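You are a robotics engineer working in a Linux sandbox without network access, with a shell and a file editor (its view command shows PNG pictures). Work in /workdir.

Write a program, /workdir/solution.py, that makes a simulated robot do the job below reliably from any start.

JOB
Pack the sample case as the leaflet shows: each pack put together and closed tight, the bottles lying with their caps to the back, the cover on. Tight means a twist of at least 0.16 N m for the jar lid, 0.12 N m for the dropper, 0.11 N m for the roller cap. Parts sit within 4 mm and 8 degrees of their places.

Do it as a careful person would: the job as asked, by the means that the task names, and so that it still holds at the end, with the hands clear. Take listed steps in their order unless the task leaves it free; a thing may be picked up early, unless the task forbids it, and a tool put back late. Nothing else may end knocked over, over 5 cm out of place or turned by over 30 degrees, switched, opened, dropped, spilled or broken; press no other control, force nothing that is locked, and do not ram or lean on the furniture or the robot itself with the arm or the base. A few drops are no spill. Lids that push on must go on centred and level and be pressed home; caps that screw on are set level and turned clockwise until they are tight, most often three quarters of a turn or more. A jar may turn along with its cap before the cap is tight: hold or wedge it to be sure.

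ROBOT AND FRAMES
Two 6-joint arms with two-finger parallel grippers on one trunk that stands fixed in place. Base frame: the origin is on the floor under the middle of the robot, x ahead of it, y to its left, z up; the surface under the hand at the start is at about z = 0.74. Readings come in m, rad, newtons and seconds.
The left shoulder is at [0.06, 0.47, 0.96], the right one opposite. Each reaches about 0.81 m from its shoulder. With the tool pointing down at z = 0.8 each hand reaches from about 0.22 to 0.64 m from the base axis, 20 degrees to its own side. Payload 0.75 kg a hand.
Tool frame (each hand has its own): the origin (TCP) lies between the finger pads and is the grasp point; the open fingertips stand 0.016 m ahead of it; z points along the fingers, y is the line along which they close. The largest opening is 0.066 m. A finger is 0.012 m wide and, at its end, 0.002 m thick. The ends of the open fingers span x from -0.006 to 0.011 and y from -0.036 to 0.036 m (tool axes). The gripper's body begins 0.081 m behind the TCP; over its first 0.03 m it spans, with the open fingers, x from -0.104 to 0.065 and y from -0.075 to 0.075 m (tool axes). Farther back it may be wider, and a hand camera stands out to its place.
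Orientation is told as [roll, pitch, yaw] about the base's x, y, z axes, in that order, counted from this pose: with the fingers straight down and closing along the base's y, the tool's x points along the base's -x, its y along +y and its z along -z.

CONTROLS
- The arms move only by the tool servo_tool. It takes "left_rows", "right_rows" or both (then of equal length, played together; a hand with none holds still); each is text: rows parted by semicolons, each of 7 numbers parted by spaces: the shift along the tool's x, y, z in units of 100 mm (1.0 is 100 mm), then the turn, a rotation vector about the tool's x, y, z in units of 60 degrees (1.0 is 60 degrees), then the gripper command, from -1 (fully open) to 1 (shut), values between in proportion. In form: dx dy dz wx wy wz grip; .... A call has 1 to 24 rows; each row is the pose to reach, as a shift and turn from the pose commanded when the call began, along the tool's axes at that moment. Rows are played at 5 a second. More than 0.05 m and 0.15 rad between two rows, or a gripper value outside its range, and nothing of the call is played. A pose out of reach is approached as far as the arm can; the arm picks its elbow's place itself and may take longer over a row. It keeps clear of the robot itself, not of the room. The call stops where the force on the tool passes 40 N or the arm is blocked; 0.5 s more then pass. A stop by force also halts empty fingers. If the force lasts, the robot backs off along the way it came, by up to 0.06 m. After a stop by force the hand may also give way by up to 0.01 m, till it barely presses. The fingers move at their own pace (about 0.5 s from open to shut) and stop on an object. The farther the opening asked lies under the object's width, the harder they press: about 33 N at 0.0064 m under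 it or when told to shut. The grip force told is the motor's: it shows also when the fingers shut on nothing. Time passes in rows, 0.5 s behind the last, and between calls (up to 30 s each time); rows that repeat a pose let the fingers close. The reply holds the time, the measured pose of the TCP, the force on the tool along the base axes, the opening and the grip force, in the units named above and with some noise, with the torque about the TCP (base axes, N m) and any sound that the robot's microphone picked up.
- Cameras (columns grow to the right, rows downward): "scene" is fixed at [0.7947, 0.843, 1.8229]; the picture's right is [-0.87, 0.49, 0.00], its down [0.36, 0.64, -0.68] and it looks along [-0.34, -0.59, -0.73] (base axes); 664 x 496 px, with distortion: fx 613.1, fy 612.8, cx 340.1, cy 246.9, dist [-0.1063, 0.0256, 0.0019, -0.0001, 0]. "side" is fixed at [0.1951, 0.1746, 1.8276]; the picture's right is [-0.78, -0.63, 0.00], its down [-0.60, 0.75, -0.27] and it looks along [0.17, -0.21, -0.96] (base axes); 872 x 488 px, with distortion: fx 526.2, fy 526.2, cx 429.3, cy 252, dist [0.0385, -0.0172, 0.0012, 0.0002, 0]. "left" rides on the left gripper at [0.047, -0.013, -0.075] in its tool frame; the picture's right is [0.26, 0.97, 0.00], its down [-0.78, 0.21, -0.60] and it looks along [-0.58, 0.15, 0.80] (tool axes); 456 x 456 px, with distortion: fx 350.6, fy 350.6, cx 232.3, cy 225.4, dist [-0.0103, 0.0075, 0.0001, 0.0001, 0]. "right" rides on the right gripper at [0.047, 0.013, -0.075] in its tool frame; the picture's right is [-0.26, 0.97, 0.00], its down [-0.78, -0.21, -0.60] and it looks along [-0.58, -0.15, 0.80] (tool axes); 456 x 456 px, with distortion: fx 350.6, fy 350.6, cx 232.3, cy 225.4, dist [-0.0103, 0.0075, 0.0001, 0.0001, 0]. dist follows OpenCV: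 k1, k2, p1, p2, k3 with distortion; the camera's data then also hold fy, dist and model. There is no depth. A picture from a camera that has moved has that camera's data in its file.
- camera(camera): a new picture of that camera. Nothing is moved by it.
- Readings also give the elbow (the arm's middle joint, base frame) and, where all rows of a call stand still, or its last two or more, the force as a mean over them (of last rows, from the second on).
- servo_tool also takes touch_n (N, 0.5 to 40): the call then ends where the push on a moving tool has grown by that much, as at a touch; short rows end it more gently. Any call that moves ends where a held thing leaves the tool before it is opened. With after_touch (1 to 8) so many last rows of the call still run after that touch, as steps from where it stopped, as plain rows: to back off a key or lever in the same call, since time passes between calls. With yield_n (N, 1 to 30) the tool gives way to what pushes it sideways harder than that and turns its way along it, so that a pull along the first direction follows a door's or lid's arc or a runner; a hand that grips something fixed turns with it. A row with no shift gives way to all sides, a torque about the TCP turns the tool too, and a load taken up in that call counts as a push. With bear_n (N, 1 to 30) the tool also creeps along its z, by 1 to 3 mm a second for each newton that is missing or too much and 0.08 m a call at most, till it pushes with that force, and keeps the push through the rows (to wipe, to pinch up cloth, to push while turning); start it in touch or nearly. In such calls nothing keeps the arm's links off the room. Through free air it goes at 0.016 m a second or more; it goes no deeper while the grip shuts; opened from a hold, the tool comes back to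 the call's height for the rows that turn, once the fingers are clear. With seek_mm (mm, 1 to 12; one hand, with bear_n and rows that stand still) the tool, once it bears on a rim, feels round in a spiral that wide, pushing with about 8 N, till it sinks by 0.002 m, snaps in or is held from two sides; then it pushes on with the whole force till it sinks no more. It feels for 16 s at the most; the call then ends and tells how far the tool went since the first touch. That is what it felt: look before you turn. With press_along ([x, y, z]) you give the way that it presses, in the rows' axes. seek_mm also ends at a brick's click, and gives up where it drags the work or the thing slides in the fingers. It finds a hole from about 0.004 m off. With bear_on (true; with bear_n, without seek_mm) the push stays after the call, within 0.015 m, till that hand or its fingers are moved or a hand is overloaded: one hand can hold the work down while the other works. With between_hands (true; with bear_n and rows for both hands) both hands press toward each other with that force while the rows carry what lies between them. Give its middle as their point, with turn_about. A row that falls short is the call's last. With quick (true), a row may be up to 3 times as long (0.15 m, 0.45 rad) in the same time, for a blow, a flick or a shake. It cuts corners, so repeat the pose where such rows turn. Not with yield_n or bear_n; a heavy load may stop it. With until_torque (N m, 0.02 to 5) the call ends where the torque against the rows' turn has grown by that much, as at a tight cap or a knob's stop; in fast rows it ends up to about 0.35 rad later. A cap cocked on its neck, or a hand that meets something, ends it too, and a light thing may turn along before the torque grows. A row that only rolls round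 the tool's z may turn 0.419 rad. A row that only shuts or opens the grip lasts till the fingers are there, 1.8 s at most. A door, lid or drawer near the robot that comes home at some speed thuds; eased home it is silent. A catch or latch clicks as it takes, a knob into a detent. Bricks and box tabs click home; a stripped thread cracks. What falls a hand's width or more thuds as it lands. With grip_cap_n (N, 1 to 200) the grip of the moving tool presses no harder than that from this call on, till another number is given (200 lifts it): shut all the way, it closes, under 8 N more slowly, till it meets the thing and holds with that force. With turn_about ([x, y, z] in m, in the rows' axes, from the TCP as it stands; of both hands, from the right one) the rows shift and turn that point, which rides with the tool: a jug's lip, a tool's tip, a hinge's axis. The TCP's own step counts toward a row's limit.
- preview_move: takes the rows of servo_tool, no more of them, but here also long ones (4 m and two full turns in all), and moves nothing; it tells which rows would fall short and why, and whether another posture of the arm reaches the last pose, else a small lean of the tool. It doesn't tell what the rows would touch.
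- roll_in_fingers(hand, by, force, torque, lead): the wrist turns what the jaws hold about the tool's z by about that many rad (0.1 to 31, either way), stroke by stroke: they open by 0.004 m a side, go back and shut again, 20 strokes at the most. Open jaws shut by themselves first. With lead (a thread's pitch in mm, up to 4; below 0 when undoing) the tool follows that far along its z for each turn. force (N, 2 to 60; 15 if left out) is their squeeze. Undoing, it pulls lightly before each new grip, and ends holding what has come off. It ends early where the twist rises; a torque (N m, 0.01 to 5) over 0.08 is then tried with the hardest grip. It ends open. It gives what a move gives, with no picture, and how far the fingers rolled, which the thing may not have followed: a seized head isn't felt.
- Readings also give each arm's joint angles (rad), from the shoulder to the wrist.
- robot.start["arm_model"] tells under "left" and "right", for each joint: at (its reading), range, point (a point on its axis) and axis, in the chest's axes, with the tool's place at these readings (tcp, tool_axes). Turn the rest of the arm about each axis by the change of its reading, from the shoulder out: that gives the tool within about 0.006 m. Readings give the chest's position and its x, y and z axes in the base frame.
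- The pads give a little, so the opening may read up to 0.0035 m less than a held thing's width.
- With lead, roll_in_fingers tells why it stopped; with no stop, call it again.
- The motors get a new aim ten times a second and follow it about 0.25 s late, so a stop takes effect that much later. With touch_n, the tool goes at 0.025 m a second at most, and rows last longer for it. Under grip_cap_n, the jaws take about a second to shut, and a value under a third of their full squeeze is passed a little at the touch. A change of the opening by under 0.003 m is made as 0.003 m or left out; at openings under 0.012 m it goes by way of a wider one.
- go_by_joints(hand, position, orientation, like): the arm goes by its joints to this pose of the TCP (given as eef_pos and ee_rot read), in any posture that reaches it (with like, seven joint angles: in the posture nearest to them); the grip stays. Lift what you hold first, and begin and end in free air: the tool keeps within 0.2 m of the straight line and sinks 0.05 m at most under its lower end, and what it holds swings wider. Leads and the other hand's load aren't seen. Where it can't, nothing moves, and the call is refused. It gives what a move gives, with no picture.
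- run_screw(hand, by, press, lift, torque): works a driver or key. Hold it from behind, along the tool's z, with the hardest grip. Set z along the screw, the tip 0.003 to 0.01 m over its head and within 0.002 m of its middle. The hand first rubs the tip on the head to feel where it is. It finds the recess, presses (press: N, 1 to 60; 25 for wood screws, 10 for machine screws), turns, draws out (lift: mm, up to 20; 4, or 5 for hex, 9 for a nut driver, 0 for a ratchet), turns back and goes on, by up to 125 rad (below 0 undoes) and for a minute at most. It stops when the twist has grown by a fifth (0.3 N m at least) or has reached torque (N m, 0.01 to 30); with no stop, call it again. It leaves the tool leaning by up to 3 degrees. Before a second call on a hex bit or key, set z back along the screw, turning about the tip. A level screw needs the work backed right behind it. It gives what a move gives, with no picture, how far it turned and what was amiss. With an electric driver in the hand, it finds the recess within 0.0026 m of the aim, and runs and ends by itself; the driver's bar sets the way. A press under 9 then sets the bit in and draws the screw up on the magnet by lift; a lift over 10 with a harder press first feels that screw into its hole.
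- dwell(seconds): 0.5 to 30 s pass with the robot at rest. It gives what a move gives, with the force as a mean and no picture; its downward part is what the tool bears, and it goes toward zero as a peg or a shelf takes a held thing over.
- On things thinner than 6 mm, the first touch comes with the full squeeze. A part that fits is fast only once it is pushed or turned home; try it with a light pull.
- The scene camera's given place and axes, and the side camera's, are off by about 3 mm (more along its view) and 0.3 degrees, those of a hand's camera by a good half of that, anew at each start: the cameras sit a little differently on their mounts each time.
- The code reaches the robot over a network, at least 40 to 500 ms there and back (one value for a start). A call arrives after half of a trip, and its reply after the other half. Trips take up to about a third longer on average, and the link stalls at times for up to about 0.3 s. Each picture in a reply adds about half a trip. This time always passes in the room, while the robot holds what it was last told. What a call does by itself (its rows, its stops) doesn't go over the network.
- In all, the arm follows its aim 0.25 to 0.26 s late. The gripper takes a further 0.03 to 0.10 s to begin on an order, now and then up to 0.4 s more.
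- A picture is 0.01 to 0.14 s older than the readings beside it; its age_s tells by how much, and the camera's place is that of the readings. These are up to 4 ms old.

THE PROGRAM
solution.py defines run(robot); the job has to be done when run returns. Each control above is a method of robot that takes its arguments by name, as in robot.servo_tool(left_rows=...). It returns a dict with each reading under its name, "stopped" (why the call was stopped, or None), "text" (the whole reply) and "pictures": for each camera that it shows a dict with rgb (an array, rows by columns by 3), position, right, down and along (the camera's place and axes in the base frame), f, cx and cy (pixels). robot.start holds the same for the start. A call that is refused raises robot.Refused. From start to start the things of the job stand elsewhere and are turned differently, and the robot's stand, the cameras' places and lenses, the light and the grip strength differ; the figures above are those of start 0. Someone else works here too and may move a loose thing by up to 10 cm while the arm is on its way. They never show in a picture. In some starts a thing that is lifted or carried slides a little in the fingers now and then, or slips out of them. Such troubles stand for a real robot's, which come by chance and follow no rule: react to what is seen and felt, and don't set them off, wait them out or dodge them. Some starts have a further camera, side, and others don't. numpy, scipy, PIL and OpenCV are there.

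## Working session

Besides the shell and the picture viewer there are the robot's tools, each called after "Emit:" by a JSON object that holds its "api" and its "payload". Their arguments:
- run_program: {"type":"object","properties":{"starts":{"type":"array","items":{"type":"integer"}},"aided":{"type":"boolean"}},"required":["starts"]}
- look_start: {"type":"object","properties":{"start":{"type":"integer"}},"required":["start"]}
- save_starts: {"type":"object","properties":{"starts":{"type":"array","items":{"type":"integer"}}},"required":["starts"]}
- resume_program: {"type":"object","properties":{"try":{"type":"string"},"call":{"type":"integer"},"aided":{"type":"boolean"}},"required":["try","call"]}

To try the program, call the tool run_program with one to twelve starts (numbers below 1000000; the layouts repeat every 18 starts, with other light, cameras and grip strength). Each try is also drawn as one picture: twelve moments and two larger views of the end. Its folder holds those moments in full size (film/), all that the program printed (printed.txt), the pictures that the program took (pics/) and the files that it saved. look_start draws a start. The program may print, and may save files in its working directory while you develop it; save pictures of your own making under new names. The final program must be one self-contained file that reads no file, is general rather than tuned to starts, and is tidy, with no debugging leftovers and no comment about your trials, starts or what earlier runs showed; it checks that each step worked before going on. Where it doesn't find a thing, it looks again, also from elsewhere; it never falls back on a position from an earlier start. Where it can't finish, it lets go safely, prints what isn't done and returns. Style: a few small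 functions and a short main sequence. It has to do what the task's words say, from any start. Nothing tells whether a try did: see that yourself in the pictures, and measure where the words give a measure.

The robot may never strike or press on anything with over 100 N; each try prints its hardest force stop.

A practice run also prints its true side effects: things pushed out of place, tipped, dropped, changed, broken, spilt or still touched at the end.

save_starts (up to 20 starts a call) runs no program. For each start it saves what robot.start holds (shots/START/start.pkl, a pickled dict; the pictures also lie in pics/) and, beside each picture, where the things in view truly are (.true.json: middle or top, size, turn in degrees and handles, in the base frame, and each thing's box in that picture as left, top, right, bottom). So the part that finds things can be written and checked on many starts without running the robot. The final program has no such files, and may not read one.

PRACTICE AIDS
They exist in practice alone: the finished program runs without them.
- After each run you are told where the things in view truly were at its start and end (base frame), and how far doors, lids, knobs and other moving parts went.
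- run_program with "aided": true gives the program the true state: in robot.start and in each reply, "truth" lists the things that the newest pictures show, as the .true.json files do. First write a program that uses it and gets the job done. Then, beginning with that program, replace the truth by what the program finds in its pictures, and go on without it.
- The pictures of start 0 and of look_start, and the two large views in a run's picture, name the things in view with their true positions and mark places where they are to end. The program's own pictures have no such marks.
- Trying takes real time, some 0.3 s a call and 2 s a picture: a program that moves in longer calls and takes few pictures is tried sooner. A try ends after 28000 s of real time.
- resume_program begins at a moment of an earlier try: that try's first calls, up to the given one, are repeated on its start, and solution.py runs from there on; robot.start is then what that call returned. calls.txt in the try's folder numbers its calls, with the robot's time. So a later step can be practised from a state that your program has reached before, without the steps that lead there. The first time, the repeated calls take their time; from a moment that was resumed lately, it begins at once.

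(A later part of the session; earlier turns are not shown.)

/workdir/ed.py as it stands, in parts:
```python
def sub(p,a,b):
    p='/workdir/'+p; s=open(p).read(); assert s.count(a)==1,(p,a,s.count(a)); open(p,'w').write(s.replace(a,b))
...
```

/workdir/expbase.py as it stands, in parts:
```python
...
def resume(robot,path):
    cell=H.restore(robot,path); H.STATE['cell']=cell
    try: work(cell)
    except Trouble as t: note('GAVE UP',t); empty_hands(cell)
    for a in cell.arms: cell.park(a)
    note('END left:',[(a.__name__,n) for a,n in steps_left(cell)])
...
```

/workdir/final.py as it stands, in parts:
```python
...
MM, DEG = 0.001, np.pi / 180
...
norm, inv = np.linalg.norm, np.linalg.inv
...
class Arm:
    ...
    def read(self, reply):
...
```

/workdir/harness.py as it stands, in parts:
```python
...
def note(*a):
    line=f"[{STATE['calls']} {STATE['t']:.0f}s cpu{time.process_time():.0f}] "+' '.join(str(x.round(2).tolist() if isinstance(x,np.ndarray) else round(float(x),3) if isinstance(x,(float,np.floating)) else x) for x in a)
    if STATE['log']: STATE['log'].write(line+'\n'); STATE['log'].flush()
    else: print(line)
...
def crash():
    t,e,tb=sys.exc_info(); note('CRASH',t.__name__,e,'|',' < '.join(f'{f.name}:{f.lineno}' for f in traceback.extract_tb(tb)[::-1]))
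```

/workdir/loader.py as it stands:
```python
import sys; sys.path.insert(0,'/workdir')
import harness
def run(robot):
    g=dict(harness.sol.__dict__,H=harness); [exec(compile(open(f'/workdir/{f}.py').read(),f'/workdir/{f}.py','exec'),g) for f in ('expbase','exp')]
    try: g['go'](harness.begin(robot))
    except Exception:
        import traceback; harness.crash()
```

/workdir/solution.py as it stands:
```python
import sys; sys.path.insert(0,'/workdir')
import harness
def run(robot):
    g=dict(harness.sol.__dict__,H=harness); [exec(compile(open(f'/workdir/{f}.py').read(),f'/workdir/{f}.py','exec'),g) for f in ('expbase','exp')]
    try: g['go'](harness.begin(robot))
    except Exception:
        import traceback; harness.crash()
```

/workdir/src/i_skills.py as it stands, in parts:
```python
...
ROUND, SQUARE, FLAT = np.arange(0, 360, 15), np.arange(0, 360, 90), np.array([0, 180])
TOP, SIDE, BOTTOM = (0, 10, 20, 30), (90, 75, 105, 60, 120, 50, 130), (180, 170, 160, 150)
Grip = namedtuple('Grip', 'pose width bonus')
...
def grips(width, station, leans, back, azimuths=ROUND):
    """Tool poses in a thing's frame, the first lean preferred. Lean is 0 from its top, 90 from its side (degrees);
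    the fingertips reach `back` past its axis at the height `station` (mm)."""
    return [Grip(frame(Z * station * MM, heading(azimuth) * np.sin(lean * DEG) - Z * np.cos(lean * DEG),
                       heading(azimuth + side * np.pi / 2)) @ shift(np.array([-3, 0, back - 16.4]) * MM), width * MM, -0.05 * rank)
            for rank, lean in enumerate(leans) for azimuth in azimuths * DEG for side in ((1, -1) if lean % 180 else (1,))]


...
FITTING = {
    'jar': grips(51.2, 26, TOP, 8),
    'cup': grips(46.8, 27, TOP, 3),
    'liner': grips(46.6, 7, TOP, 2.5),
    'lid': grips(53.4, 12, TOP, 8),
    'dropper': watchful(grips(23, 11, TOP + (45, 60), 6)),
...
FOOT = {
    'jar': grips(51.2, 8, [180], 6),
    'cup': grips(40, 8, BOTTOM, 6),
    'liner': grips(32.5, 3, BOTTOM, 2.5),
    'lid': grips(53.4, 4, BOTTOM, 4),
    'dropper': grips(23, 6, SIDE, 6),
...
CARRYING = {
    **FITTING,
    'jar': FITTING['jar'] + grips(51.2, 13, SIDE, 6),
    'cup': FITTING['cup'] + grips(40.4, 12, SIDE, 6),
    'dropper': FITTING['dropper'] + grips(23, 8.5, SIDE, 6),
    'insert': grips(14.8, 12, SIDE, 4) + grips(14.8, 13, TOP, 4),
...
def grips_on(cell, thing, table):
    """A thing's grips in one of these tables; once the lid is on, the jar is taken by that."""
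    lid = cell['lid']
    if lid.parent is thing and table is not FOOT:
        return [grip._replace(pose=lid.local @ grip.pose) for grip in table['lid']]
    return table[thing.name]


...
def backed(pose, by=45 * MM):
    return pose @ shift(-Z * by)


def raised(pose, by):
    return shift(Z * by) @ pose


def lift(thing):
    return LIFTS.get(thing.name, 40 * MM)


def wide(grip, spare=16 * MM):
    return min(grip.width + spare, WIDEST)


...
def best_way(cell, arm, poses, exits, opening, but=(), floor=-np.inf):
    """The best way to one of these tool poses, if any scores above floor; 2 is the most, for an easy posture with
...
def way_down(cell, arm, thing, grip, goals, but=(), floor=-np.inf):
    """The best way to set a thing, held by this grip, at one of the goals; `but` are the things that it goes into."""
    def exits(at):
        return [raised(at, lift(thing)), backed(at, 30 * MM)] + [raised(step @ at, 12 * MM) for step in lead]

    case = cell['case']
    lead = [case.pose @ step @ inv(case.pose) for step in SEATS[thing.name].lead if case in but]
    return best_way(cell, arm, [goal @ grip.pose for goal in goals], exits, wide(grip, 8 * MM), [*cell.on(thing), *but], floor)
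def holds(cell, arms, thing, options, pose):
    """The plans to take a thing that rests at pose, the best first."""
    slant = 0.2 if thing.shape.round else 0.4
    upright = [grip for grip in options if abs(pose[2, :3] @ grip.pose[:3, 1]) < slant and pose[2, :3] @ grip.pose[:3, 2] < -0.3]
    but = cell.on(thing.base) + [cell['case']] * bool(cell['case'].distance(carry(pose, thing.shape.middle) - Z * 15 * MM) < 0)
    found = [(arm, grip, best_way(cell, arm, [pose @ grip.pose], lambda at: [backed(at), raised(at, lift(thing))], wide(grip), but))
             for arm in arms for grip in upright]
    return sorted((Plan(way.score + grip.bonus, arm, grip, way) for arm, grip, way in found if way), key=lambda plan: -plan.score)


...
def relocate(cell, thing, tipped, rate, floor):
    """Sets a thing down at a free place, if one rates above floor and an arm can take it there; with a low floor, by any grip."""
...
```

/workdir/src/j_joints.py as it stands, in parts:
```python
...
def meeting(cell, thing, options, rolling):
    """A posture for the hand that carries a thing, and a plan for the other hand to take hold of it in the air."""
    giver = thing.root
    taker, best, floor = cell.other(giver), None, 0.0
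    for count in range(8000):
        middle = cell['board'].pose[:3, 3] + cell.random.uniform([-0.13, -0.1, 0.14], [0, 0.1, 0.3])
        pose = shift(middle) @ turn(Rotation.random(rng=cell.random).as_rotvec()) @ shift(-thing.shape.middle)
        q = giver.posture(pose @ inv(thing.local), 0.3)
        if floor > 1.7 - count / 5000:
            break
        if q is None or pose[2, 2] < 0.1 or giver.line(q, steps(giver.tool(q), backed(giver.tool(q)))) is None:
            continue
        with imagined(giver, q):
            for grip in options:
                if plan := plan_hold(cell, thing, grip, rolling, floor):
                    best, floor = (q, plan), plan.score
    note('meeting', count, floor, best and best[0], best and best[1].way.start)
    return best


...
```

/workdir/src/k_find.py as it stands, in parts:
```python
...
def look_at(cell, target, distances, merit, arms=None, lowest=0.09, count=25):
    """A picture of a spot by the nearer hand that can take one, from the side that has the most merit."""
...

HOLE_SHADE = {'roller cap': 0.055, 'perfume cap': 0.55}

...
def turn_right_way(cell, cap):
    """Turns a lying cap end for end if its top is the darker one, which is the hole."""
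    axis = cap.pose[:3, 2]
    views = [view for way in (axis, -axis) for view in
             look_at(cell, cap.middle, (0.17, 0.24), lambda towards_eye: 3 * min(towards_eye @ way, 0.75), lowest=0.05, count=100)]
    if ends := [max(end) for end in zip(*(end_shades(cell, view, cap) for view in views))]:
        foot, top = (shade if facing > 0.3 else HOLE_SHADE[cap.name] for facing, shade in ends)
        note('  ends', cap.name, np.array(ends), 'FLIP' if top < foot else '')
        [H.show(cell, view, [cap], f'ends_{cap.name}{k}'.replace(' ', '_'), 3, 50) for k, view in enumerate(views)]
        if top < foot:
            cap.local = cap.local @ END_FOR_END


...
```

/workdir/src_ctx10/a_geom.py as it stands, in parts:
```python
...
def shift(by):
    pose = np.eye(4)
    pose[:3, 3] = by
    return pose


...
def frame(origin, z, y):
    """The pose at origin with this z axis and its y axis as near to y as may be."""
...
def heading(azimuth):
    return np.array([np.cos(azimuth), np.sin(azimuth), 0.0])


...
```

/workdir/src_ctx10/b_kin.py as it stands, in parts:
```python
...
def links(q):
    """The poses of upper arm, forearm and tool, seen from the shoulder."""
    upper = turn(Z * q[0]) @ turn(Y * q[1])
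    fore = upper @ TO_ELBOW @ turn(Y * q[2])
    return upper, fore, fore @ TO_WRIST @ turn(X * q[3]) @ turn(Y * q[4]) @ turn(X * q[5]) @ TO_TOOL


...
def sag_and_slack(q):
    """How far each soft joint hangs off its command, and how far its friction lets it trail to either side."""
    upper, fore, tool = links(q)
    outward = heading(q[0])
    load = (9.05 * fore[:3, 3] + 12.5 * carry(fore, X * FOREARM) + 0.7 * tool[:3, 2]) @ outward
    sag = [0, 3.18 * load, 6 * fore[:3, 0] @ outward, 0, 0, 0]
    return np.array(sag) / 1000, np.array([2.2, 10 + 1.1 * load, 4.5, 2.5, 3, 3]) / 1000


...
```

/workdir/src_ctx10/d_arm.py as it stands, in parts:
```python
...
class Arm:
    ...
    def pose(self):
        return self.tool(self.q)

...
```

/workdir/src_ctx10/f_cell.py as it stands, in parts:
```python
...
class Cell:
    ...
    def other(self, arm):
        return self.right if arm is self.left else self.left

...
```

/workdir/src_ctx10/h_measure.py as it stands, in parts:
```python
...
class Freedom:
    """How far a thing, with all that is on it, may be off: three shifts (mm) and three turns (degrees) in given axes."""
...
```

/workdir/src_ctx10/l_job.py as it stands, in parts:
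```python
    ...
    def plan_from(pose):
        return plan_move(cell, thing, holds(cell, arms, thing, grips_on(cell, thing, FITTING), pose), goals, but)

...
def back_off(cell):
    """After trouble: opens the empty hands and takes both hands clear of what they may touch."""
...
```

```bash
cd /workdir; cat src/l_job.py
```

```text
# ---------------------------------------------------------------- the job

SEARCH_ORDER = ['hanger', 'cup', 'compact', 'dropper bottle', 'roller bottle', 'perfume bottle', 'liner', 'lid', 'roller cap',
                'cover', 'insert', 'perfume cap', 'jar']
TWIST = {'lid': 0.16, 'dropper': 0.12, 'roller cap': 0.11}
PRESS = {'insert': (16, 10.5 * MM), 'perfume cap': (27, 8 * MM)}
HOME = {'lid': 22.5, 'dropper': 62, 'roller cap': 52, 'insert': 55, 'perfume cap': 60.5}


def stand_ready(cell, bottle, enough=0.1):
    """Stands a bottle where the right hand can work on its neck, from above and from the side."""
    def rate(pose):
        ways = [way_on_top(cell, cell.right, bottle, pose, height, 44 * MM) for height in (65, 125)]
        ways.append(best_way(cell, cell.right, [pose @ grip.pose for grip in grips(0, 70, [60], 6, ROUND[::2])],
                             lambda at: [raised(at, 40 * MM), backed(at)], 30 * MM, cell.on(bottle)))
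        return min(way.score if way else 0 for way in ways)

    for _ in range(3):
        upright = angle(bottle.pose[:3, 2], Z) < 3 * DEG and bottle.pose[2, 3] < BOARD_TOP + 5 * MM
        score = rate(bottle.pose) if upright else 0
        note('stand_ready', bottle.name, score)
        if score > enough or relocate(cell, bottle, 0, rate, score + 0.3) or score > 0.4:
            return
        if not relocate(cell, bottle, 90, lambda pose: 1.7 - 5 * norm(pose[:2, 3] - [0.42, -0.25]), 0.3) and not make_room(cell, bottle):
            break
    raise Trouble(f'found no place to stand the {bottle.name}')


def fetch(cell, arms, thing, goals, but):
    """Takes a thing so that it can be set at one of the goals; first shifts it or its neighbours if need be."""
    def plan_from(pose):
        return plan_move(cell, thing, holds(cell, arms, thing, grips_on(cell, thing, FITTING), pose), goals, but)

    def score_from(pose):
        return getattr(plan_from(pose), 'score', 0)

    for tipped in [tipped for tipped in rests(thing) if tipped < 180 and thing.parent is None]:
        if (score := score_from(thing.pose)) < 0.7:
            relocate(cell, thing, tipped, score_from, score + 0.3)
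    for _ in range(3):
        direct = plan_from(thing.pose)
        if plans := [direct] if direct else holds(cell, cell.arms, thing, grips_on(cell, thing, CARRYING) + FOOT[thing.name], thing.pose):
            grasp(cell, thing, plans[0])
            lift_off(cell, plans[0].arm, thing)
            return direct or regrip(cell, thing, goals, but)
        if not make_room(cell, thing):
            break
    raise Trouble(f'found no way to take the {thing.name}')


def put_in(cell, thing):
    seat = SEATS[thing.name]
    base = cell[seat.base]
    empty_hands(cell, but=thing)
    if thing.root not in cell.arms:
        review(cell, thing, base)
    if 'bottle' in base.name:
        stand_ready(cell, base, 1.1)
    goals, but = seats(cell, seat), cell.on(base.root)
    if thing.root not in cell.arms:
        fetch(cell, [cell.right] if 'bottle' in base.name else cell.arms, thing, goals, but)
    elif not way_down(cell, thing.root, thing, present_grip(thing), goals, but):
        regrip(cell, thing, goals, but)
    mate(cell, thing, seat)


def press_home(cell, thing):
    empty_hands(cell)
    stand_ready(cell, thing.parent)
    press_in(cell, cell.right, thing, *PRESS[thing.name])
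    thing.local, thing.tight = shift(Z * HOME[thing.name] * MM), True


def screw_tight(cell, cap):
    pack = cap.parent
    arm = cell.left if pack.name == 'jar' else cell.right
    empty_hands(cell)
    if pack.name != 'jar':
        stand_ready(cell, pack)
    run_down(cell, arm, cap)
    local = tighten(cell, cap, TWIST[cap.name])
    cap.local, cap.tight = shift(Z * HOME[cap.name] * MM), True
    if pack.name != 'jar':
        pack.parent, pack.local = cell.other(arm), local
    release(cell.other(pack.root))


JOB = [
    (put_in, 'jar'), (put_in, 'cup'), (put_in, 'liner'), (put_in, 'lid'), (screw_tight, 'lid'),
    (put_in, 'dropper'), (screw_tight, 'dropper'), (put_in, 'dropper bottle'),
    (put_in, 'insert'), (press_home, 'insert'), (put_in, 'roller cap'), (screw_tight, 'roller cap'), (put_in, 'roller bottle'),
    (put_in, 'perfume cap'), (press_home, 'perfume cap'), (put_in, 'perfume bottle'),
    (put_in, 'compact'), (put_in, 'cover'),
]


def steps_left(cell):
    return [(action, name) for action, name in JOB
            if not (cell[name].parent is cell[SEATS[name].base] if action is put_in else cell[name].tight)]


def back_off(cell):
    """After trouble: opens the empty hands and takes both hands clear of what they may touch."""
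    for arm in sorted(cell.arms, key=lambda arm: bool(cell.held(arm))):
        arm.push = np.zeros(3)
        with suppress(Trouble):
            if thing := cell.held(arm):
                if arm.pose[2, 3] < BOARD_TOP + 0.14:
                    arm.move(raised(arm.aim, lift(thing)), 0.05)
            elif arm.holding or arm.pose[2, 3] < BOARD_TOP + 0.12 or cell.clearance(arm, [arm.q]) < 10 * MM:
                release(arm)
        with suppress(Trouble):
            arm.anchor()


def persist(cell, action, *arguments):
    for _ in range(2):
        try:
            return action(cell, *arguments)
        except Trouble as trouble:
            note('TROUBLE', trouble)
            back_off(cell)
    return action(cell, *arguments)


def get_ready(cell):
    """Finds the case, calibrates the arms on it and finds the parts."""
    with cell.wary(0.112):
        for arm in cell.arms:
            arm.anchor()
        persist(cell, find_case)
        views = persist(cell, calibrate, cell.left) + persist(cell, calibrate, cell.right) + persist(cell, survey)
    for arm in cell.arms:
        balance(cell, arm, [view for view in views if view.arm is arm])
    H.save(cell, 'surveyed')
    cell['dropper'].parent, cell['dropper'].local = cell['hanger'], HANGING
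    for name in SEARCH_ORDER:
        persist(cell, find, cell[name], views, 2.5)
    persist(cell, orient_caps, cell.known())


def work(cell):
    """Does the steps in their order; after trouble it finds what has gone astray and goes on from how things stand."""
    failures = Counter()
    while left := steps_left(cell):
        action, name = step = left[0]
        try:
            for thing in cell.things.values():
                if thing.local is None:
                    search(cell, thing)
            if steps_left(cell)[:1] == [step]:
                H.save(cell, f'{action.__name__}_{name}'.replace(' ', '_'))
                if failures[step] % 3 == 2:
                    empty_hands(cell)
                action(cell, cell[name])
        except Trouble as trouble:
            note('TROUBLE', trouble)
            failures[step] += 1
            back_off(cell)
            if failures[step] > 6:
                raise


def run(robot):
    cell = Cell(robot)
    try:
        get_ready(cell)
        work(cell)
    except Trouble as trouble:
        print(f'Stopped: {trouble}. Not done:', ', '.join(f'{action.__name__} ({name})' for action, name in steps_left(cell)))
        with suppress(Trouble):
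            empty_hands(cell)
    for arm in cell.arms:
        with suppress(Trouble):
            cell.park(arm)
```

```bash
cd /workdir; ls runs | tail -15; ls runs/051_start34 | head -80; cat dig.py; cat seg.sh; df -h /workdir | tail -1
```

```text
044_start3
044_start5
044_start9
045_start11
046_start9
047_start9
048_start9
049_start9
050_start9
051_start30
051_start31
051_start32
051_start33
051_start34
051_start35
calls.txt
cp_0116_surveyed.pkl
cp_0247_put_in_jar.pkl
cp_0304_put_in_cup.pkl
cp_0350_put_in_liner.pkl
cp_0394_put_in_liner.pkl
cp_0436_put_in_liner.pkl
cp_0477_put_in_lid.pkl
cp_0518_screw_tight_lid.pkl
cp_0608_put_in_jar.pkl
cp_0640_put_in_dropper.pkl
cp_0693_screw_tight_dropper.pkl
cp_0756_put_in_dropper_bottle.pkl
cp_0808_put_in_insert.pkl
cp_0853_press_home_insert.pkl
cp_0867_put_in_roller_cap.pkl
cp_0937_put_in_roller_cap.pkl
cp_0985_put_in_roller_cap.pkl
cp_1068_put_in_roller_cap.pkl
cp_1126_put_in_roller_cap.pkl
cp_1176_put_in_roller_cap.pkl
cp_1266_put_in_roller_cap.pkl
film
film.png
log.txt
looks
pics
printed.txt
s_0247_ends_roller_cap0.jpg
s_0247_ends_roller_cap1.jpg
s_0288_mate_jar0.jpg
s_0288_mate_jar1.jpg
s_0288_mate_jar2.jpg
s_0335_mate_cup.jpg
s_0350_seated_cup.jpg
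s_0467_mate_liner.jpg
s_0477_seated_liner.jpg
s_0505_mate_lid.jpg
s_0518_seated_lid.jpg
s_0542_hold_jar.jpg
s_0592_hold_jar.jpg
s_0622_mate_jar0.jpg
s_0622_mate_jar1.jpg
s_0622_mate_jar2.jpg
s_0670_mate_dropper.jpg
s_0693_seated_dropper.jpg
s_0715_hold_dropper bottle.jpg
s_0767_hold_dropper bottle.jpg
s_0789_mate_dropper bottle0.jpg
s_0789_mate_dropper bottle1.jpg
s_0789_mate_dropper bottle2.jpg
s_0844_mate_insert.jpg
s_0853_seated_insert.jpg
s_0896_mate_roller cap.jpg
s_0946_mate_roller cap.jpg
s_1027_mate_roller cap.jpg
s_1077_mate_roller cap.jpg
s_1132_mate_roller cap.jpg
s_1225_mate_roller cap.jpg
s_1273_mate_roller cap.jpg
solution.py
"""dev: digest of runs: python3 dig.py 042 [-l]"""
import sys,glob,re
for d in sorted(glob.glob(f'/workdir/runs/{sys.argv[1]}*_start*'),key=lambda d:(d.split('_start')[0],int(d.split('start')[1]))):
    L=open(d+'/log.txt').read().splitlines(); out=[]; low=[]
    for l in L:
        m=re.match(r'\[(\d+) \S+ \S+\] +(.*)',l)
        if not m: continue
        c,t=m.groups()
        if t.startswith(('TROUBLE','CRASH','REFUSED','GAVE')+('seated?',)*('-s' in sys.argv)) or 'FLIP' in t: out.append(f'{c}:{t[:130].replace("TROUBLE ","").replace("the ","")}')
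        elif t.startswith('said') and not re.search(r"\['heard: (snap|click)[^']*'\] *$",t): out.append(f'{c}:{t[5:120]}')
        elif t.startswith('=='): low.append('|'+t[3:].replace('put_in_','').replace('_bottle','B').replace('screw_tight_','S').replace('press_home_','P')[:9])
        elif t.startswith('lowered'): low.append(f"{float(t.split('over ')[1]):.0f}")
    print('##',d.split('/')[-1],L[-1][:70]); print('  ','; '.join(out)[:1500])
    if '-l' in sys.argv: print('  ',' '.join(low))
#!/bin/bash
# seg.sh RUN from to
awk -F'[][ ]' -v a=$2 -v b=$3 '$2>=a && $2<=b' runs/$1/log.txt | sed 's/ cpu[0-9]*\]/]/' | cut -c1-${4:-220}
/dev/vda        252G  8.1G   74G  10% /
```

```bash
cd /workdir; cp -r src src_ctx11; python3 build.py; awk 'length>130 {print FILENAME": "FNR": "$0}' final.py; cp exp.py exp_whole.py
cat > exp.py <<'EOF'
def go(robot):
    resume(robot,'051_start34/cp_0867*')
EOF
cp loader.py solution.py; cat ed.py
```

```text
unused in sag_and_slack {'upper'}
unused in meeting {'taker'}
used once: ['__getitem__']
2207 lines; over 130: 9 longest 141
final.py: 1002:     return Freedom(cell, thing, [doubt, doubt, height], [tilt, tilt, min(2 * doubt, 0.05 * doubt / thing.shape.radius)], shift(thing.middle))
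final.py: 1048:                        heading(azimuth + side * np.pi / 2)) @ shift(np.array([-3, 0, back - 16.4]) * MM), width * MM, -0.05 * rank)
final.py: 1098:     'perfume bottle': grips(39.6, 42, SIDE + (140, 40), 5, FLAT) + grips(39.6, 54, TOP, 6, FLAT) + grips(39.6, 18, (130, 140, 150), 5, FLAT),
final.py: 1175:     found = [(arm, grip, best_way(cell, arm, [pose @ grip.pose], lambda at: [backed(at), raised(at, lift(thing))], wide(grip), but))
final.py: 1620:         fitting = [grip for grip in grips_on(cell, thing, FITTING) if way_down(cell, taker, thing, grip, goals, [*but, thing.root], 0.7)]
final.py: 1896:                for _, tipped, pose in firsts + sorted(others, key=lambda row: -row[0])[:4] for tilt in [8 if tipped % 90 else 0.1]]
final.py: 1973:              look_at(cell, cap.middle, (0.17, 0.24), lambda towards_eye: 3 * min(towards_eye @ way, 0.75), lowest=0.05, count=100)]
final.py: 2059:         if not relocate(cell, bottle, 90, lambda pose: 1.7 - 5 * norm(pose[:2, 3] - [0.42, -0.25]), 0.3) and not make_room(cell, bottle):
final.py: 2077:         if plans := [direct] if direct else holds(cell, cell.arms, thing, grips_on(cell, thing, CARRYING) + FOOT[thing.name], thing.pose):
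def sub(p,a,b):
    p='/workdir/'+p; s=open(p).read(); assert s.count(a)==1,(p,a,s.count(a)); open(p,'w').write(s.replace(a,b))
def cut(p,a,b,new):
    """replaces from the start of a up to the start of b (or the end)"""
    p='/workdir/'+p; s=open(p).read(); i=s.index(a); j=s.index(b,i+1) if b else len(s); open(p,'w').write(s[:i]+new+s[j:])
```

Emit:
{"api": "resume_program", "payload": {"try": "051_start34", "call": 867, "aided": true}}

```text
start 34: the program ran to its end; ended at 2488 s after 596 calls; force stops 0; side effects: none; picture: runs/052_start34/film.png
truly, at the start (base frame, m): cream jar middle [0.362, 0.406, 0.766], turned -111.0 degrees; inner cup middle [0.309, 0.302, 0.764], turned -155.0 degrees; jar liner middle [0.362, 0.192, 0.754], turned -90.0 degrees; dropper bottle middle [0.475, -0.445, 0.788], turned -9.0 degrees; roller bottle middle [0.377, -0.394, 0.781], turned -18.0 degrees; perfume bottle middle [0.461, -0.357, 0.791], turned -139.0 degrees; powder compact middle [0.321, -0.129, 0.759], turned -180.0 degrees; case cover middle [0.528, 0.352, 0.787], turned 110.0 degrees; jar lid middle [0.354, 0.071, 0.758], turned -111.0 degrees; dropper middle [0.537, -0.23, 0.809], turned -90.0 degrees; roller insert middle [0.345, -0.307, 0.757], turned 145.0 degrees; roller cap middle [0.542, -0.409, 0.76], turned 28.0 degrees; perfume cap middle [0.571, -0.348, 0.763], turned 107.0 degrees; kitting board middle [0.452, -0.03, 0.745], turned -90.0 degrees; sample case middle [0.497, -0.03, 0.763], turned -90.0 degrees; dropper hanger middle [0.537, -0.23, 0.782], turned -90.0 degrees
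truly, at the end (base frame, m): cream jar middle [0.528, 0.052, 0.778], turned -157.0 degrees; inner cup middle [0.529, 0.052, 0.781], turned 58.0 degrees; dropper bottle middle [0.481, -0.016, 0.779], turned 91.0 degrees; roller bottle middle [0.489, -0.063, 0.777], turned -89.0 degrees; perfume bottle middle [0.496, -0.115, 0.776], turned -89.0 degrees; powder compact middle [0.457, 0.05, 0.776], turned -89.0 degrees; case cover middle [0.495, -0.032, 0.793], turned 91.0 degrees; jar lid middle [0.528, 0.052, 0.793], turned -64.0 degrees; dropper middle [0.5, -0.016, 0.779], turned -89.0 degrees; roller insert middle [0.522, -0.062, 0.777], turned -89.0 degrees; roller cap middle [0.523, -0.062, 0.777], turned -89.0 degrees; perfume cap middle [0.529, -0.114, 0.776], turned -89.0 degrees; dropper hanger middle [0.537, -0.23, 0.782], turned -90.0 degrees
```

```bash
cd /workdir; python3 dig.py 052 -l -s; cat runs/052_start34/printed.txt | head; ls runs/052_start34 | grep -v '^s_\|^cp_'
```

```text
## 052_start34 [1463 2488s cpu477] END left: []
   936:roller cap did not go into its seat; 987:found no way to pass roller cap on; 1216:seated? roller bottle 5.201 2.619; 1346:seated? perfume bottle 7.251 3.756; 1405:seated? compact 9.992 6.807; 1462:seated? cover 7.504 2.099
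   |roller_ca 22 21 22 22 22 21 22 21 22 22 21 |roller_ca |roller_ca 4 5 2 |Sroller_c |rollerB -1 1 3 |perfume_c 1 |Pperfume_ 4 |perfumeB 5 -1 -2 6 |compact 12 12 10 3 |cover 0
calls.txt
film
film.png
log.txt
looks
pics
printed.txt
solution.py
```

View /workdir/runs/052_start34/film.png

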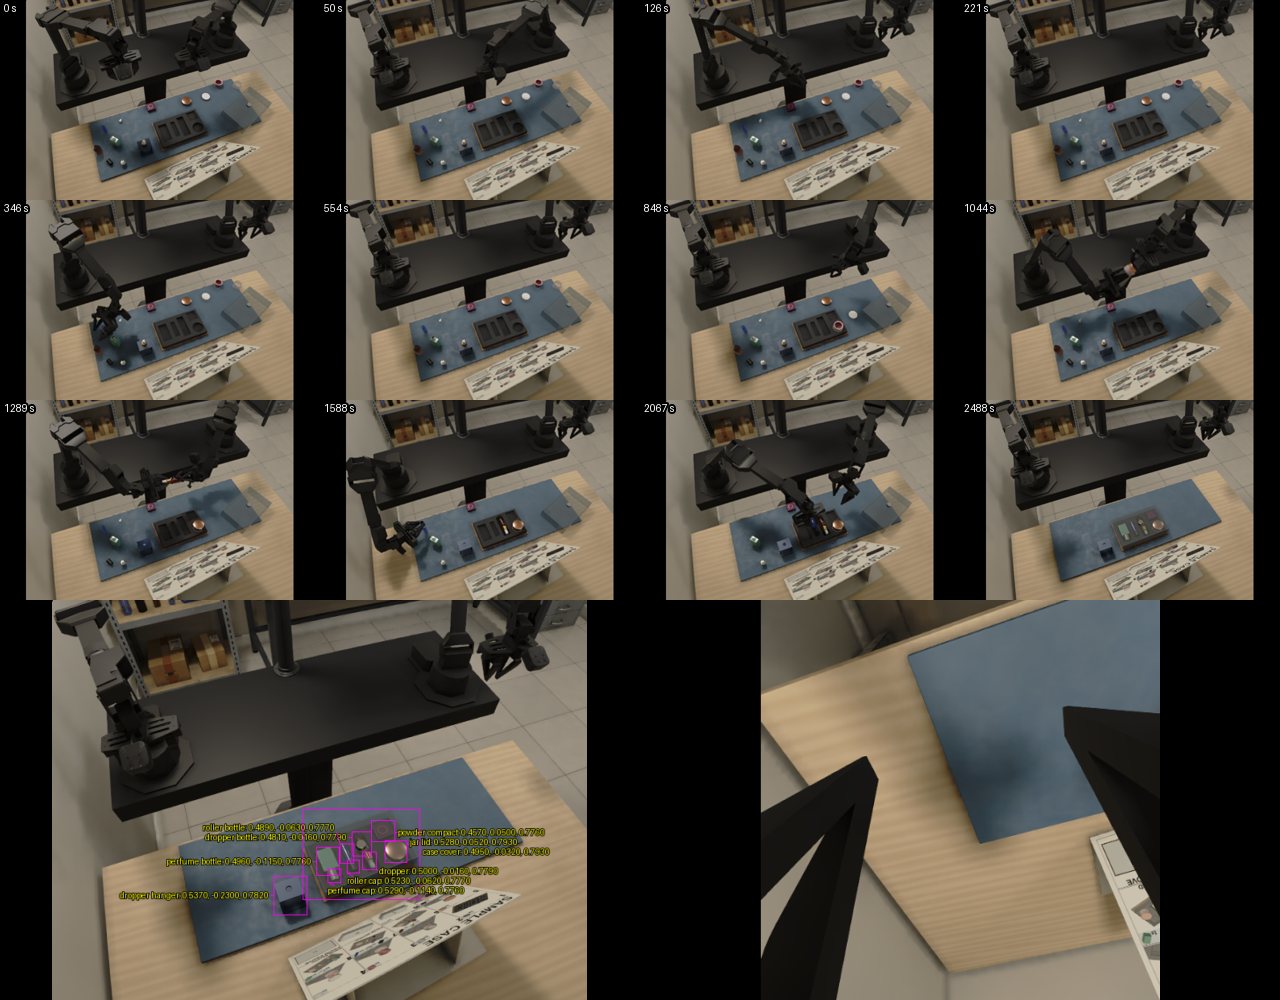

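```bash
cd /workdir; cp exp_whole.py exp.py
python3 - <<'EOF'
from ed import *
sub('src/b_kin.py',"    upper, fore, tool = links(q)\n    outward","    _, fore, tool = links(q)\n    outward")
sub('src/j_joints.py',"    giver = thing.root\n    taker, best, floor = cell.other(giver), None, 0.0\n","    giver, best, floor = thing.root, None, 0.0\n")
sub('src/h_measure.py',"""    return Freedom(cell, thing, [doubt, doubt, height], [tilt, tilt, min(2 * doubt, 0.05 * doubt / thing.shape.radius)], shift(thing.middle))""",
"""    yaw = min(2 * doubt, 0.05 * doubt / thing.shape.radius)
    return Freedom(cell, thing, [doubt, doubt, height], [tilt, tilt, yaw], shift(thing.middle))""")
sub('src/i_skills.py',"""    return [Grip(frame(Z * station * MM, heading(azimuth) * np.sin(lean * DEG) - Z * np.cos(lean * DEG),
                       heading(azimuth + side * np.pi / 2)) @ shift(np.array([-3, 0, back - 16.4]) * MM), width * MM, -0.05 * rank)
""","""    depth = shift(np.array([-3, 0, back - 16.4]) * MM)
    return [Grip(frame(Z * station * MM, heading(azimuth) * np.sin(lean * DEG) - Z * np.cos(lean * DEG),
                       heading(azimuth + side * np.pi / 2)) @ depth, width * MM, -0.05 * rank)
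""")
sub('src/i_skills.py',"""    'perfume bottle': grips(39.6, 42, SIDE + (140, 40), 5, FLAT) + grips(39.6, 54, TOP, 6, FLAT) + grips(39.6, 18, (130, 140, 150), 5, FLAT),""",
"""    'perfume bottle': (grips(39.6, 42, SIDE + (140, 40), 5, FLAT) + grips(39.6, 54, TOP, 6, FLAT)
                       + grips(39.6, 18, (130, 140, 150), 5, FLAT)),""")
sub('src/i_skills.py',"""    slant = 0.2 if thing.shape.round else 0.4
""","""    def exits(at):
        return [backed(at), raised(at, lift(thing))]

    slant = 0.2 if thing.shape.round else 0.4
""")
sub('src/i_skills.py',"""    found = [(arm, grip, best_way(cell, arm, [pose @ grip.pose], lambda at: [backed(at), raised(at, lift(thing))], wide(grip), but))
             for arm in arms for grip in upright]""","""    found = [(arm, grip, best_way(cell, arm, [pose @ grip.pose], exits, wide(grip), but)) for arm in arms for grip in upright]""")
sub('src/j_joints.py',"""        fitting = [grip for grip in grips_on(cell, thing, FITTING) if way_down(cell, taker, thing, grip, goals, [*but, thing.root], 0.7)]""",
"""        fitting = [grip for grip in grips_on(cell, thing, FITTING)
                   if way_down(cell, taker, thing, grip, goals, [*but, thing.root], 0.7)]""")
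sub('src/k_find.py',"""               for _, tipped, pose in firsts + sorted(others, key=lambda row: -row[0])[:4] for tilt in [8 if tipped % 90 else 0.1]]""",
"""               for _, tipped, pose in firsts + sorted(others, key=lambda row: -row[0])[:4]
               for tilt in [8 if tipped % 90 else 0.1]]""")
sub('src/k_find.py',"""    views = [view for way in (axis, -axis) for view in
             look_at(cell, cap.middle, (0.17, 0.24), lambda towards_eye: 3 * min(towards_eye @ way, 0.75), lowest=0.05, count=100)]""",
"""    views = [view for way in (axis, -axis) for view in look_at(
        cell, cap.middle, (0.17, 0.24), lambda towards_eye: 3 * min(towards_eye @ way, 0.75), lowest=0.05, count=100)]""")
sub('src/k_find.py',"'perfume cap': 0.55}","'perfume cap': 0.72}")
sub('src/l_job.py',"""        return min(way.score if way else 0 for way in ways)

""","""        return min(way.score if way else 0 for way in ways)

    def handy(pose):
        return 1.7 - 5 * norm(pose[:2, 3] - [0.42, -0.25])

""")
sub('src/l_job.py',"relocate(cell, bottle, 90, lambda pose: 1.7 - 5 * norm(pose[:2, 3] - [0.42, -0.25]), 0.3)","relocate(cell, bottle, 90, handy, 0.3)")
sub('src/l_job.py',"""        direct = plan_from(thing.pose)
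        if plans := [direct] if direct else holds(cell, cell.arms, thing, grips_on(cell, thing, CARRYING) + FOOT[thing.name], thing.pose):""",
"""        direct, any_grip = plan_from(thing.pose), grips_on(cell, thing, CARRYING) + FOOT[thing.name]
        if plans := [direct] if direct else holds(cell, cell.arms, thing, any_grip, thing.pose):""")
EOF
python3 build.py; ./seg.sh 052_start34 867 1130 170 | grep -v adjust | head -90
```

```text
used once: ['__getitem__']
2216 lines; over 130: 0 longest 130
[867 0s] == put_in_roller_cap
[873 1516s] stand_ready roller bottle 1.936
[873 1516s] grasp roller cap right 1.339 [0.2, 1.02, -0.8, -0.15, 1.71, 2.83]
[877 1529s]     true? roller cap d=[-6.9, -2.6, 0.2] tilt 90/90 yaw 27/28
[881 1534s]   closed on roller cap 19.1 [0.04, 0.87, -0.61]
[884 1536s]   held roller cap [3.54, 4.32, 3.36] 0.523 [0.8, 0.2, -3.6, 0.3, 1.0, 0.8]
[889 1546s]   held roller cap [4.99, 4.94, 3.45] 0.534 [0.8, 0.5, 0.6, 0.2, 0.2, -0.2]
[895 1550s]   held roller cap [4.86, 4.81, 3.23] 0.52 [0.4, 0.3, -0.1, 0.0, -0.2, -0.1]
[895 1550s]     true? roller cap d=[-4.8, -1.6, 3.1] tilt 1/178 roller bottle d=[-5.3, -0.9, 2.1] tilt 0/0
[898 1554s]     lowered [-0.8, -2.5, -6.3] [-1.64, 0.28, -6.26] tips 26.745 over 21.591
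[902 1558s]     lowered [-2.9, -2.6, -6.1] [-1.68, -0.74, -6.09] tips 26.289 over 21.42
[905 1561s]     lowered [-1.2, -2.5, -6.2] [-0.47, 0.01, -6.2] tips 26.487 over 21.536
[908 1564s]     lowered [-2.2, -2.6, -6.3] [-0.3, -0.6, -6.26] tips 25.735 over 21.594
[911 1567s]     lowered [-1.2, -2.3, -6.3] [-0.9, -1.29, -6.26] tips 26.186 over 21.594
[917 1573s]     lowered [-3.2, -2.5, -6.1] [-1.44, -0.37, -6.13] tips 25.656 over 21.462
[920 1576s]     lowered [-1.6, -2.5, -6.2] [-1.9, 0.6, -6.24] tips 26.462 over 21.572
[926 1581s]     lowered [-1.8, -2.3, -6.1] [0.08, -0.86, -6.09] tips 25.455 over 21.422
[930 1585s]     lowered [-1.7, -2.5, -6.5] [-0.63, -0.74, -6.49] tips 26.011 over 21.82
[933 1588s]     lowered [-2.7, -2.4, -6.2] [-1.0, -0.43, -6.2] tips 26.23 over 21.53
[936 1591s]     lowered [-1.7, -2.5, -6.1] [-0.24, -0.26, -6.05] tips 25.418 over 21.385
[936 1591s] TROUBLE the roller cap did not go into its seat
[939 1595s] == put_in_roller_cap
[939 1595s] stand_ready roller bottle 1.936
[939 1595s] meeting 7999 0.0 None None
[939 1595s] meeting 1499 1.4 [0.47, 0.66, -0.03, 1.27, 1.85, -1.64] [-0.98, 0.56, -0.49, -0.53, 0.97, -1.7]
[943 1632s]   held roller cap [2.23, 5.21, 5.06] 0.585 [-2.6, -0.4, 0.4, -0.3, -0.2, -0.4]
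[950 1643s]   closed on roller cap 19.1 [-0.92, -0.14, 0.26]
[954 1646s]   held roller cap [5.21, 5.05, 4.76] 0.686 [0.2, 0.0, -0.1, -0.5, 0.5, 0.0]
[954 1646s] meeting 7999 0.0 None None
[954 1646s] meeting 35 1.701 [-0.46, 0.6, -0.09, -1.48, 1.41, 0.17] [0.77, 0.38, 0.06, 1.49, 0.6, 1.68]
[959 1688s]   held roller cap [5.07, 5.04, 4.75] 0.685 [0.2, -0.1, -0.3, 0.4, 0.1, -0.0]
[967 1701s]   closed on roller cap 19.1 [-0.27, -0.57, 0.09]
[971 1705s]   held roller cap [5.68, 5.67, 5.36] 0.62 [1.5, 0.1, -0.2, 0.4, -0.3, -0.2]
[971 1705s] meeting 7999 0.0 None None
[971 1705s] meeting 49 1.768 [0.48, 0.56, 0.4, 2.08, 1.29, -0.8] [-0.86, 0.48, -0.18, -0.72, 0.57, -2.43]
[975 1745s]   held roller cap [4.8, 4.47, 4.22] 0.519 [-1.1, 0.7, 0.3, 0.0, -0.2, 0.1]
[983 1758s]   closed on roller cap 19.1 [-0.2, 1.42, 1.29]
[987 1761s]   held roller cap [5.47, 5.41, 5.1] 0.71 [0.5, -0.4, 0.5, 0.1, 0.5, -0.3]
[987 1761s] TROUBLE found no way to pass the roller cap on
[989 1763s] == put_in_roller_cap
[996 1784s]   held roller cap [5.19, 5.17, 4.81] 0.674 [0.4, -0.0, -0.2, -0.1, -0.3, 0.0]
[999 1787s]     lowered [0.2, -0.2] [-0.29, 0.1, -3.89] tips 9.063 over 3.889
[1017 1819s] stand_ready roller bottle 1.936
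[1017 1819s] relocate roller cap 1.808 [0.33, 0.04, 0.75]
[1017 1819s] grasp roller cap left 1.938 [-0.81, 0.35, 0.39, 0.04, 0.81, 1.65]
[1021 1832s]     true? roller cap d=[0.4, -0.0, 0.2] tilt 0/0
[1025 1837s]   closed on roller cap 19.1 [0.7, 0.36, 1.32]
[1028 1839s]   held roller cap [4.12, 4.13, 3.98] 0.596 [0.5, -0.2, -2.4, 0.6, 0.9, -0.0]
[1031 1844s]   held roller cap [4.66, 4.52, 4.04] 0.599 [0.7, -0.2, 1.9, 0.1, -0.4, -0.1]
[1034 1848s]     lowered [-0.7, -0.9] [-0.05, 0.41, -4.61] tips 9.939 over 4.614
[1037 1851s] grasp roller cap right 1.758 [1.05, 0.69, -0.16, 0.07, 0.74, -0.32]
[1041 1862s]     true? roller cap d=[-1.2, 1.9, 0.2] tilt 0/0
[1045 1867s]   closed on roller cap 19.4 [-0.23, -1.32, -1.09]
[1048 1869s]   held roller cap [5.63, 5.65, 5.4] 0.723 [-0.2, 0.1, -2.6, 0.2, 1.0, -0.0]
[1052 1877s]   held roller cap [5.39, 5.19, 5.0] 0.677 [0.7, -0.1, -0.5, -0.1, -0.3, 0.0]
[1058 1882s]   held roller cap [5.24, 5.17, 4.98] 0.678 [0.2, -0.0, 0.0, -0.1, -0.1, 0.1]
[1058 1882s]     true? roller cap d=[-4.5, -2.2, 2.6] tilt 0/1 roller bottle d=[-5.7, -1.3, 2.1] tilt 0/0
[1065 1889s]     lowered [-2.3, -0.2, -1.8, -1.4, -1.2, -0.6] [1.51, 1.37, -2.38] tips 65.464 over 2.382
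[1070 1893s]     true? roller cap d=[-7.4, 0.3, 0.0] tilt 0/0
[1070 1893s] == screw_tight_roller_cap
[1070 1893s] stand_ready roller bottle 1.937
[1070 1893s] grasp roller cap right 1.938 [0.27, 0.09, 0.55, -0.05, 0.96, -2.65]
[1073 1899s]     true? roller bottle d=[-6.0, -0.8, 0.8] tilt 0/0
[1077 1904s]   closed on roller cap 19.1 [0.82, -0.09, 1.42]
[1080 1914s]   stroke 320 -0.643 -0.05
[1084 1917s]   held roller bottle [6.09, 6.23, 6.17] 0.681 [-0.3, 0.2, -3.5, 0.2, -0.6, 0.1]
[1084 1917s] meeting 68 1.858 [0.53, 0.88, -0.66, 1.31, 1.89, -2.43] [-1.32, 0.39, 0.59, 2.54, 1.19, -2.68]
[1089 1933s]   held roller bottle [6.14, 6.02, 5.73] 0.644 [-0.7, -0.8, -0.1, 0.1, -0.4, -0.3]
[1097 1948s]   closed on roller bottle 18.4 [-0.13, 0.69, 0.18]
```

```bash
cd /workdir; python3 - <<'EOF'
from ed import *
sub('src/l_job.py',"""def back_off(cell):
    \"\"\"After trouble: opens the empty hands and takes both hands clear of what they may touch.\"\"\"
""","""def back_off(cell, trouble):
    \"\"\"Reports the trouble, opens the empty hands and takes both hands clear of what they may touch.\"\"\"
    note('TROUBLE', trouble)
    print(f'Setback: {trouble}.')
""")
sub('src/l_job.py',"""        except Trouble as trouble:
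            note('TROUBLE', trouble)
            back_off(cell)
    return""","""        except (Trouble, np.linalg.LinAlgError) as trouble:
            back_off(cell, trouble)
    return""")
sub('src/l_job.py',"""        except Trouble as trouble:
            note('TROUBLE', trouble)
            failures[step] += 1
            back_off(cell)
""","""        except (Trouble, np.linalg.LinAlgError) as trouble:
            failures[step] += 1
            back_off(cell, trouble)
""")
sub('src/l_job.py',"""    except Trouble as trouble:
        print(f'Stopped""","""    except Exception as trouble:
        H.crash()
        print(f'Stopped""")
s=open('src/l_job.py').read().replace('(Trouble, np.linalg.LinAlgError)','(Trouble, ValueError)'); open('src/l_job.py','w').write(s)
EOF
python3 build.py; tail -62 final.py; python3 -c "
import ast;ast.parse(open('final.py').read())
import final; print('ok')"; grep -n 'H\.\|note(' final.py | head
```

```text
used once: ['__getitem__']
2217 lines; over 130: 0 longest 130
            elif arm.holding or arm.pose[2, 3] < BOARD_TOP + 0.12 or cell.clearance(arm, [arm.q]) < 10 * MM:
                release(arm)
        with suppress(Trouble):
            arm.anchor()


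def persist(cell, action, *arguments):
    for _ in range(2):
        try:
            return action(cell, *arguments)
        except (Trouble, ValueError) as trouble:
            back_off(cell, trouble)
    return action(cell, *arguments)


def get_ready(cell):
    """Finds the case, calibrates the arms on it and finds the parts."""
    with cell.wary(0.112):
        for arm in cell.arms:
            arm.anchor()
        persist(cell, find_case)
        views = persist(cell, calibrate, cell.left) + persist(cell, calibrate, cell.right) + persist(cell, survey)
    for arm in cell.arms:
        balance(cell, arm, [view for view in views if view.arm is arm])
    cell['dropper'].parent, cell['dropper'].local = cell['hanger'], HANGING
    for name in SEARCH_ORDER:
        persist(cell, find, cell[name], views, 2.5)
    persist(cell, orient_caps, cell.known())


def work(cell):
    """Does the steps in their order; after trouble it finds what has gone astray and goes on from how things stand."""
    failures = Counter()
    while left := steps_left(cell):
        action, name = step = left[0]
        try:
            for thing in cell.things.values():
                if thing.local is None:
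                    search(cell, thing)
            if steps_left(cell)[:1] == [step]:
                if failures[step] % 3 == 2:
                    empty_hands(cell)
                action(cell, cell[name])
        except (Trouble, ValueError) as trouble:
            failures[step] += 1
            back_off(cell, trouble)
            if failures[step] > 6:
                raise


def run(robot):
    cell = Cell(robot)
    try:
        get_ready(cell)
        work(cell)
    except Exception as trouble:
        print(f'Stopped: {trouble}. Not done:', ', '.join(f'{action.__name__} ({name})' for action, name in steps_left(cell)))
        with suppress(Trouble):
            empty_hands(cell)
    for arm in cell.arms:
        with suppress(Trouble):
            cell.park(arm)
ok
```

```bash
cd /workdir; cp final.py solution.py; cat > mon.sh <<'EOF'
#!/bin/bash
while true; do echo "$(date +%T) $(free -m | awk '/Mem/{print $3,$7}') $(uptime | sed 's/.*average: //') $(ps -eo rss,comm | awk '/python/{n++; if($1>m)m=$1} END{print n,m/1024}')"; sleep 120; done >> /workdir/mon.txt
EOF
chmod +x mon.sh; nohup setsid ./mon.sh >/dev/null 2>&1 &
```

```text
(no output)
```

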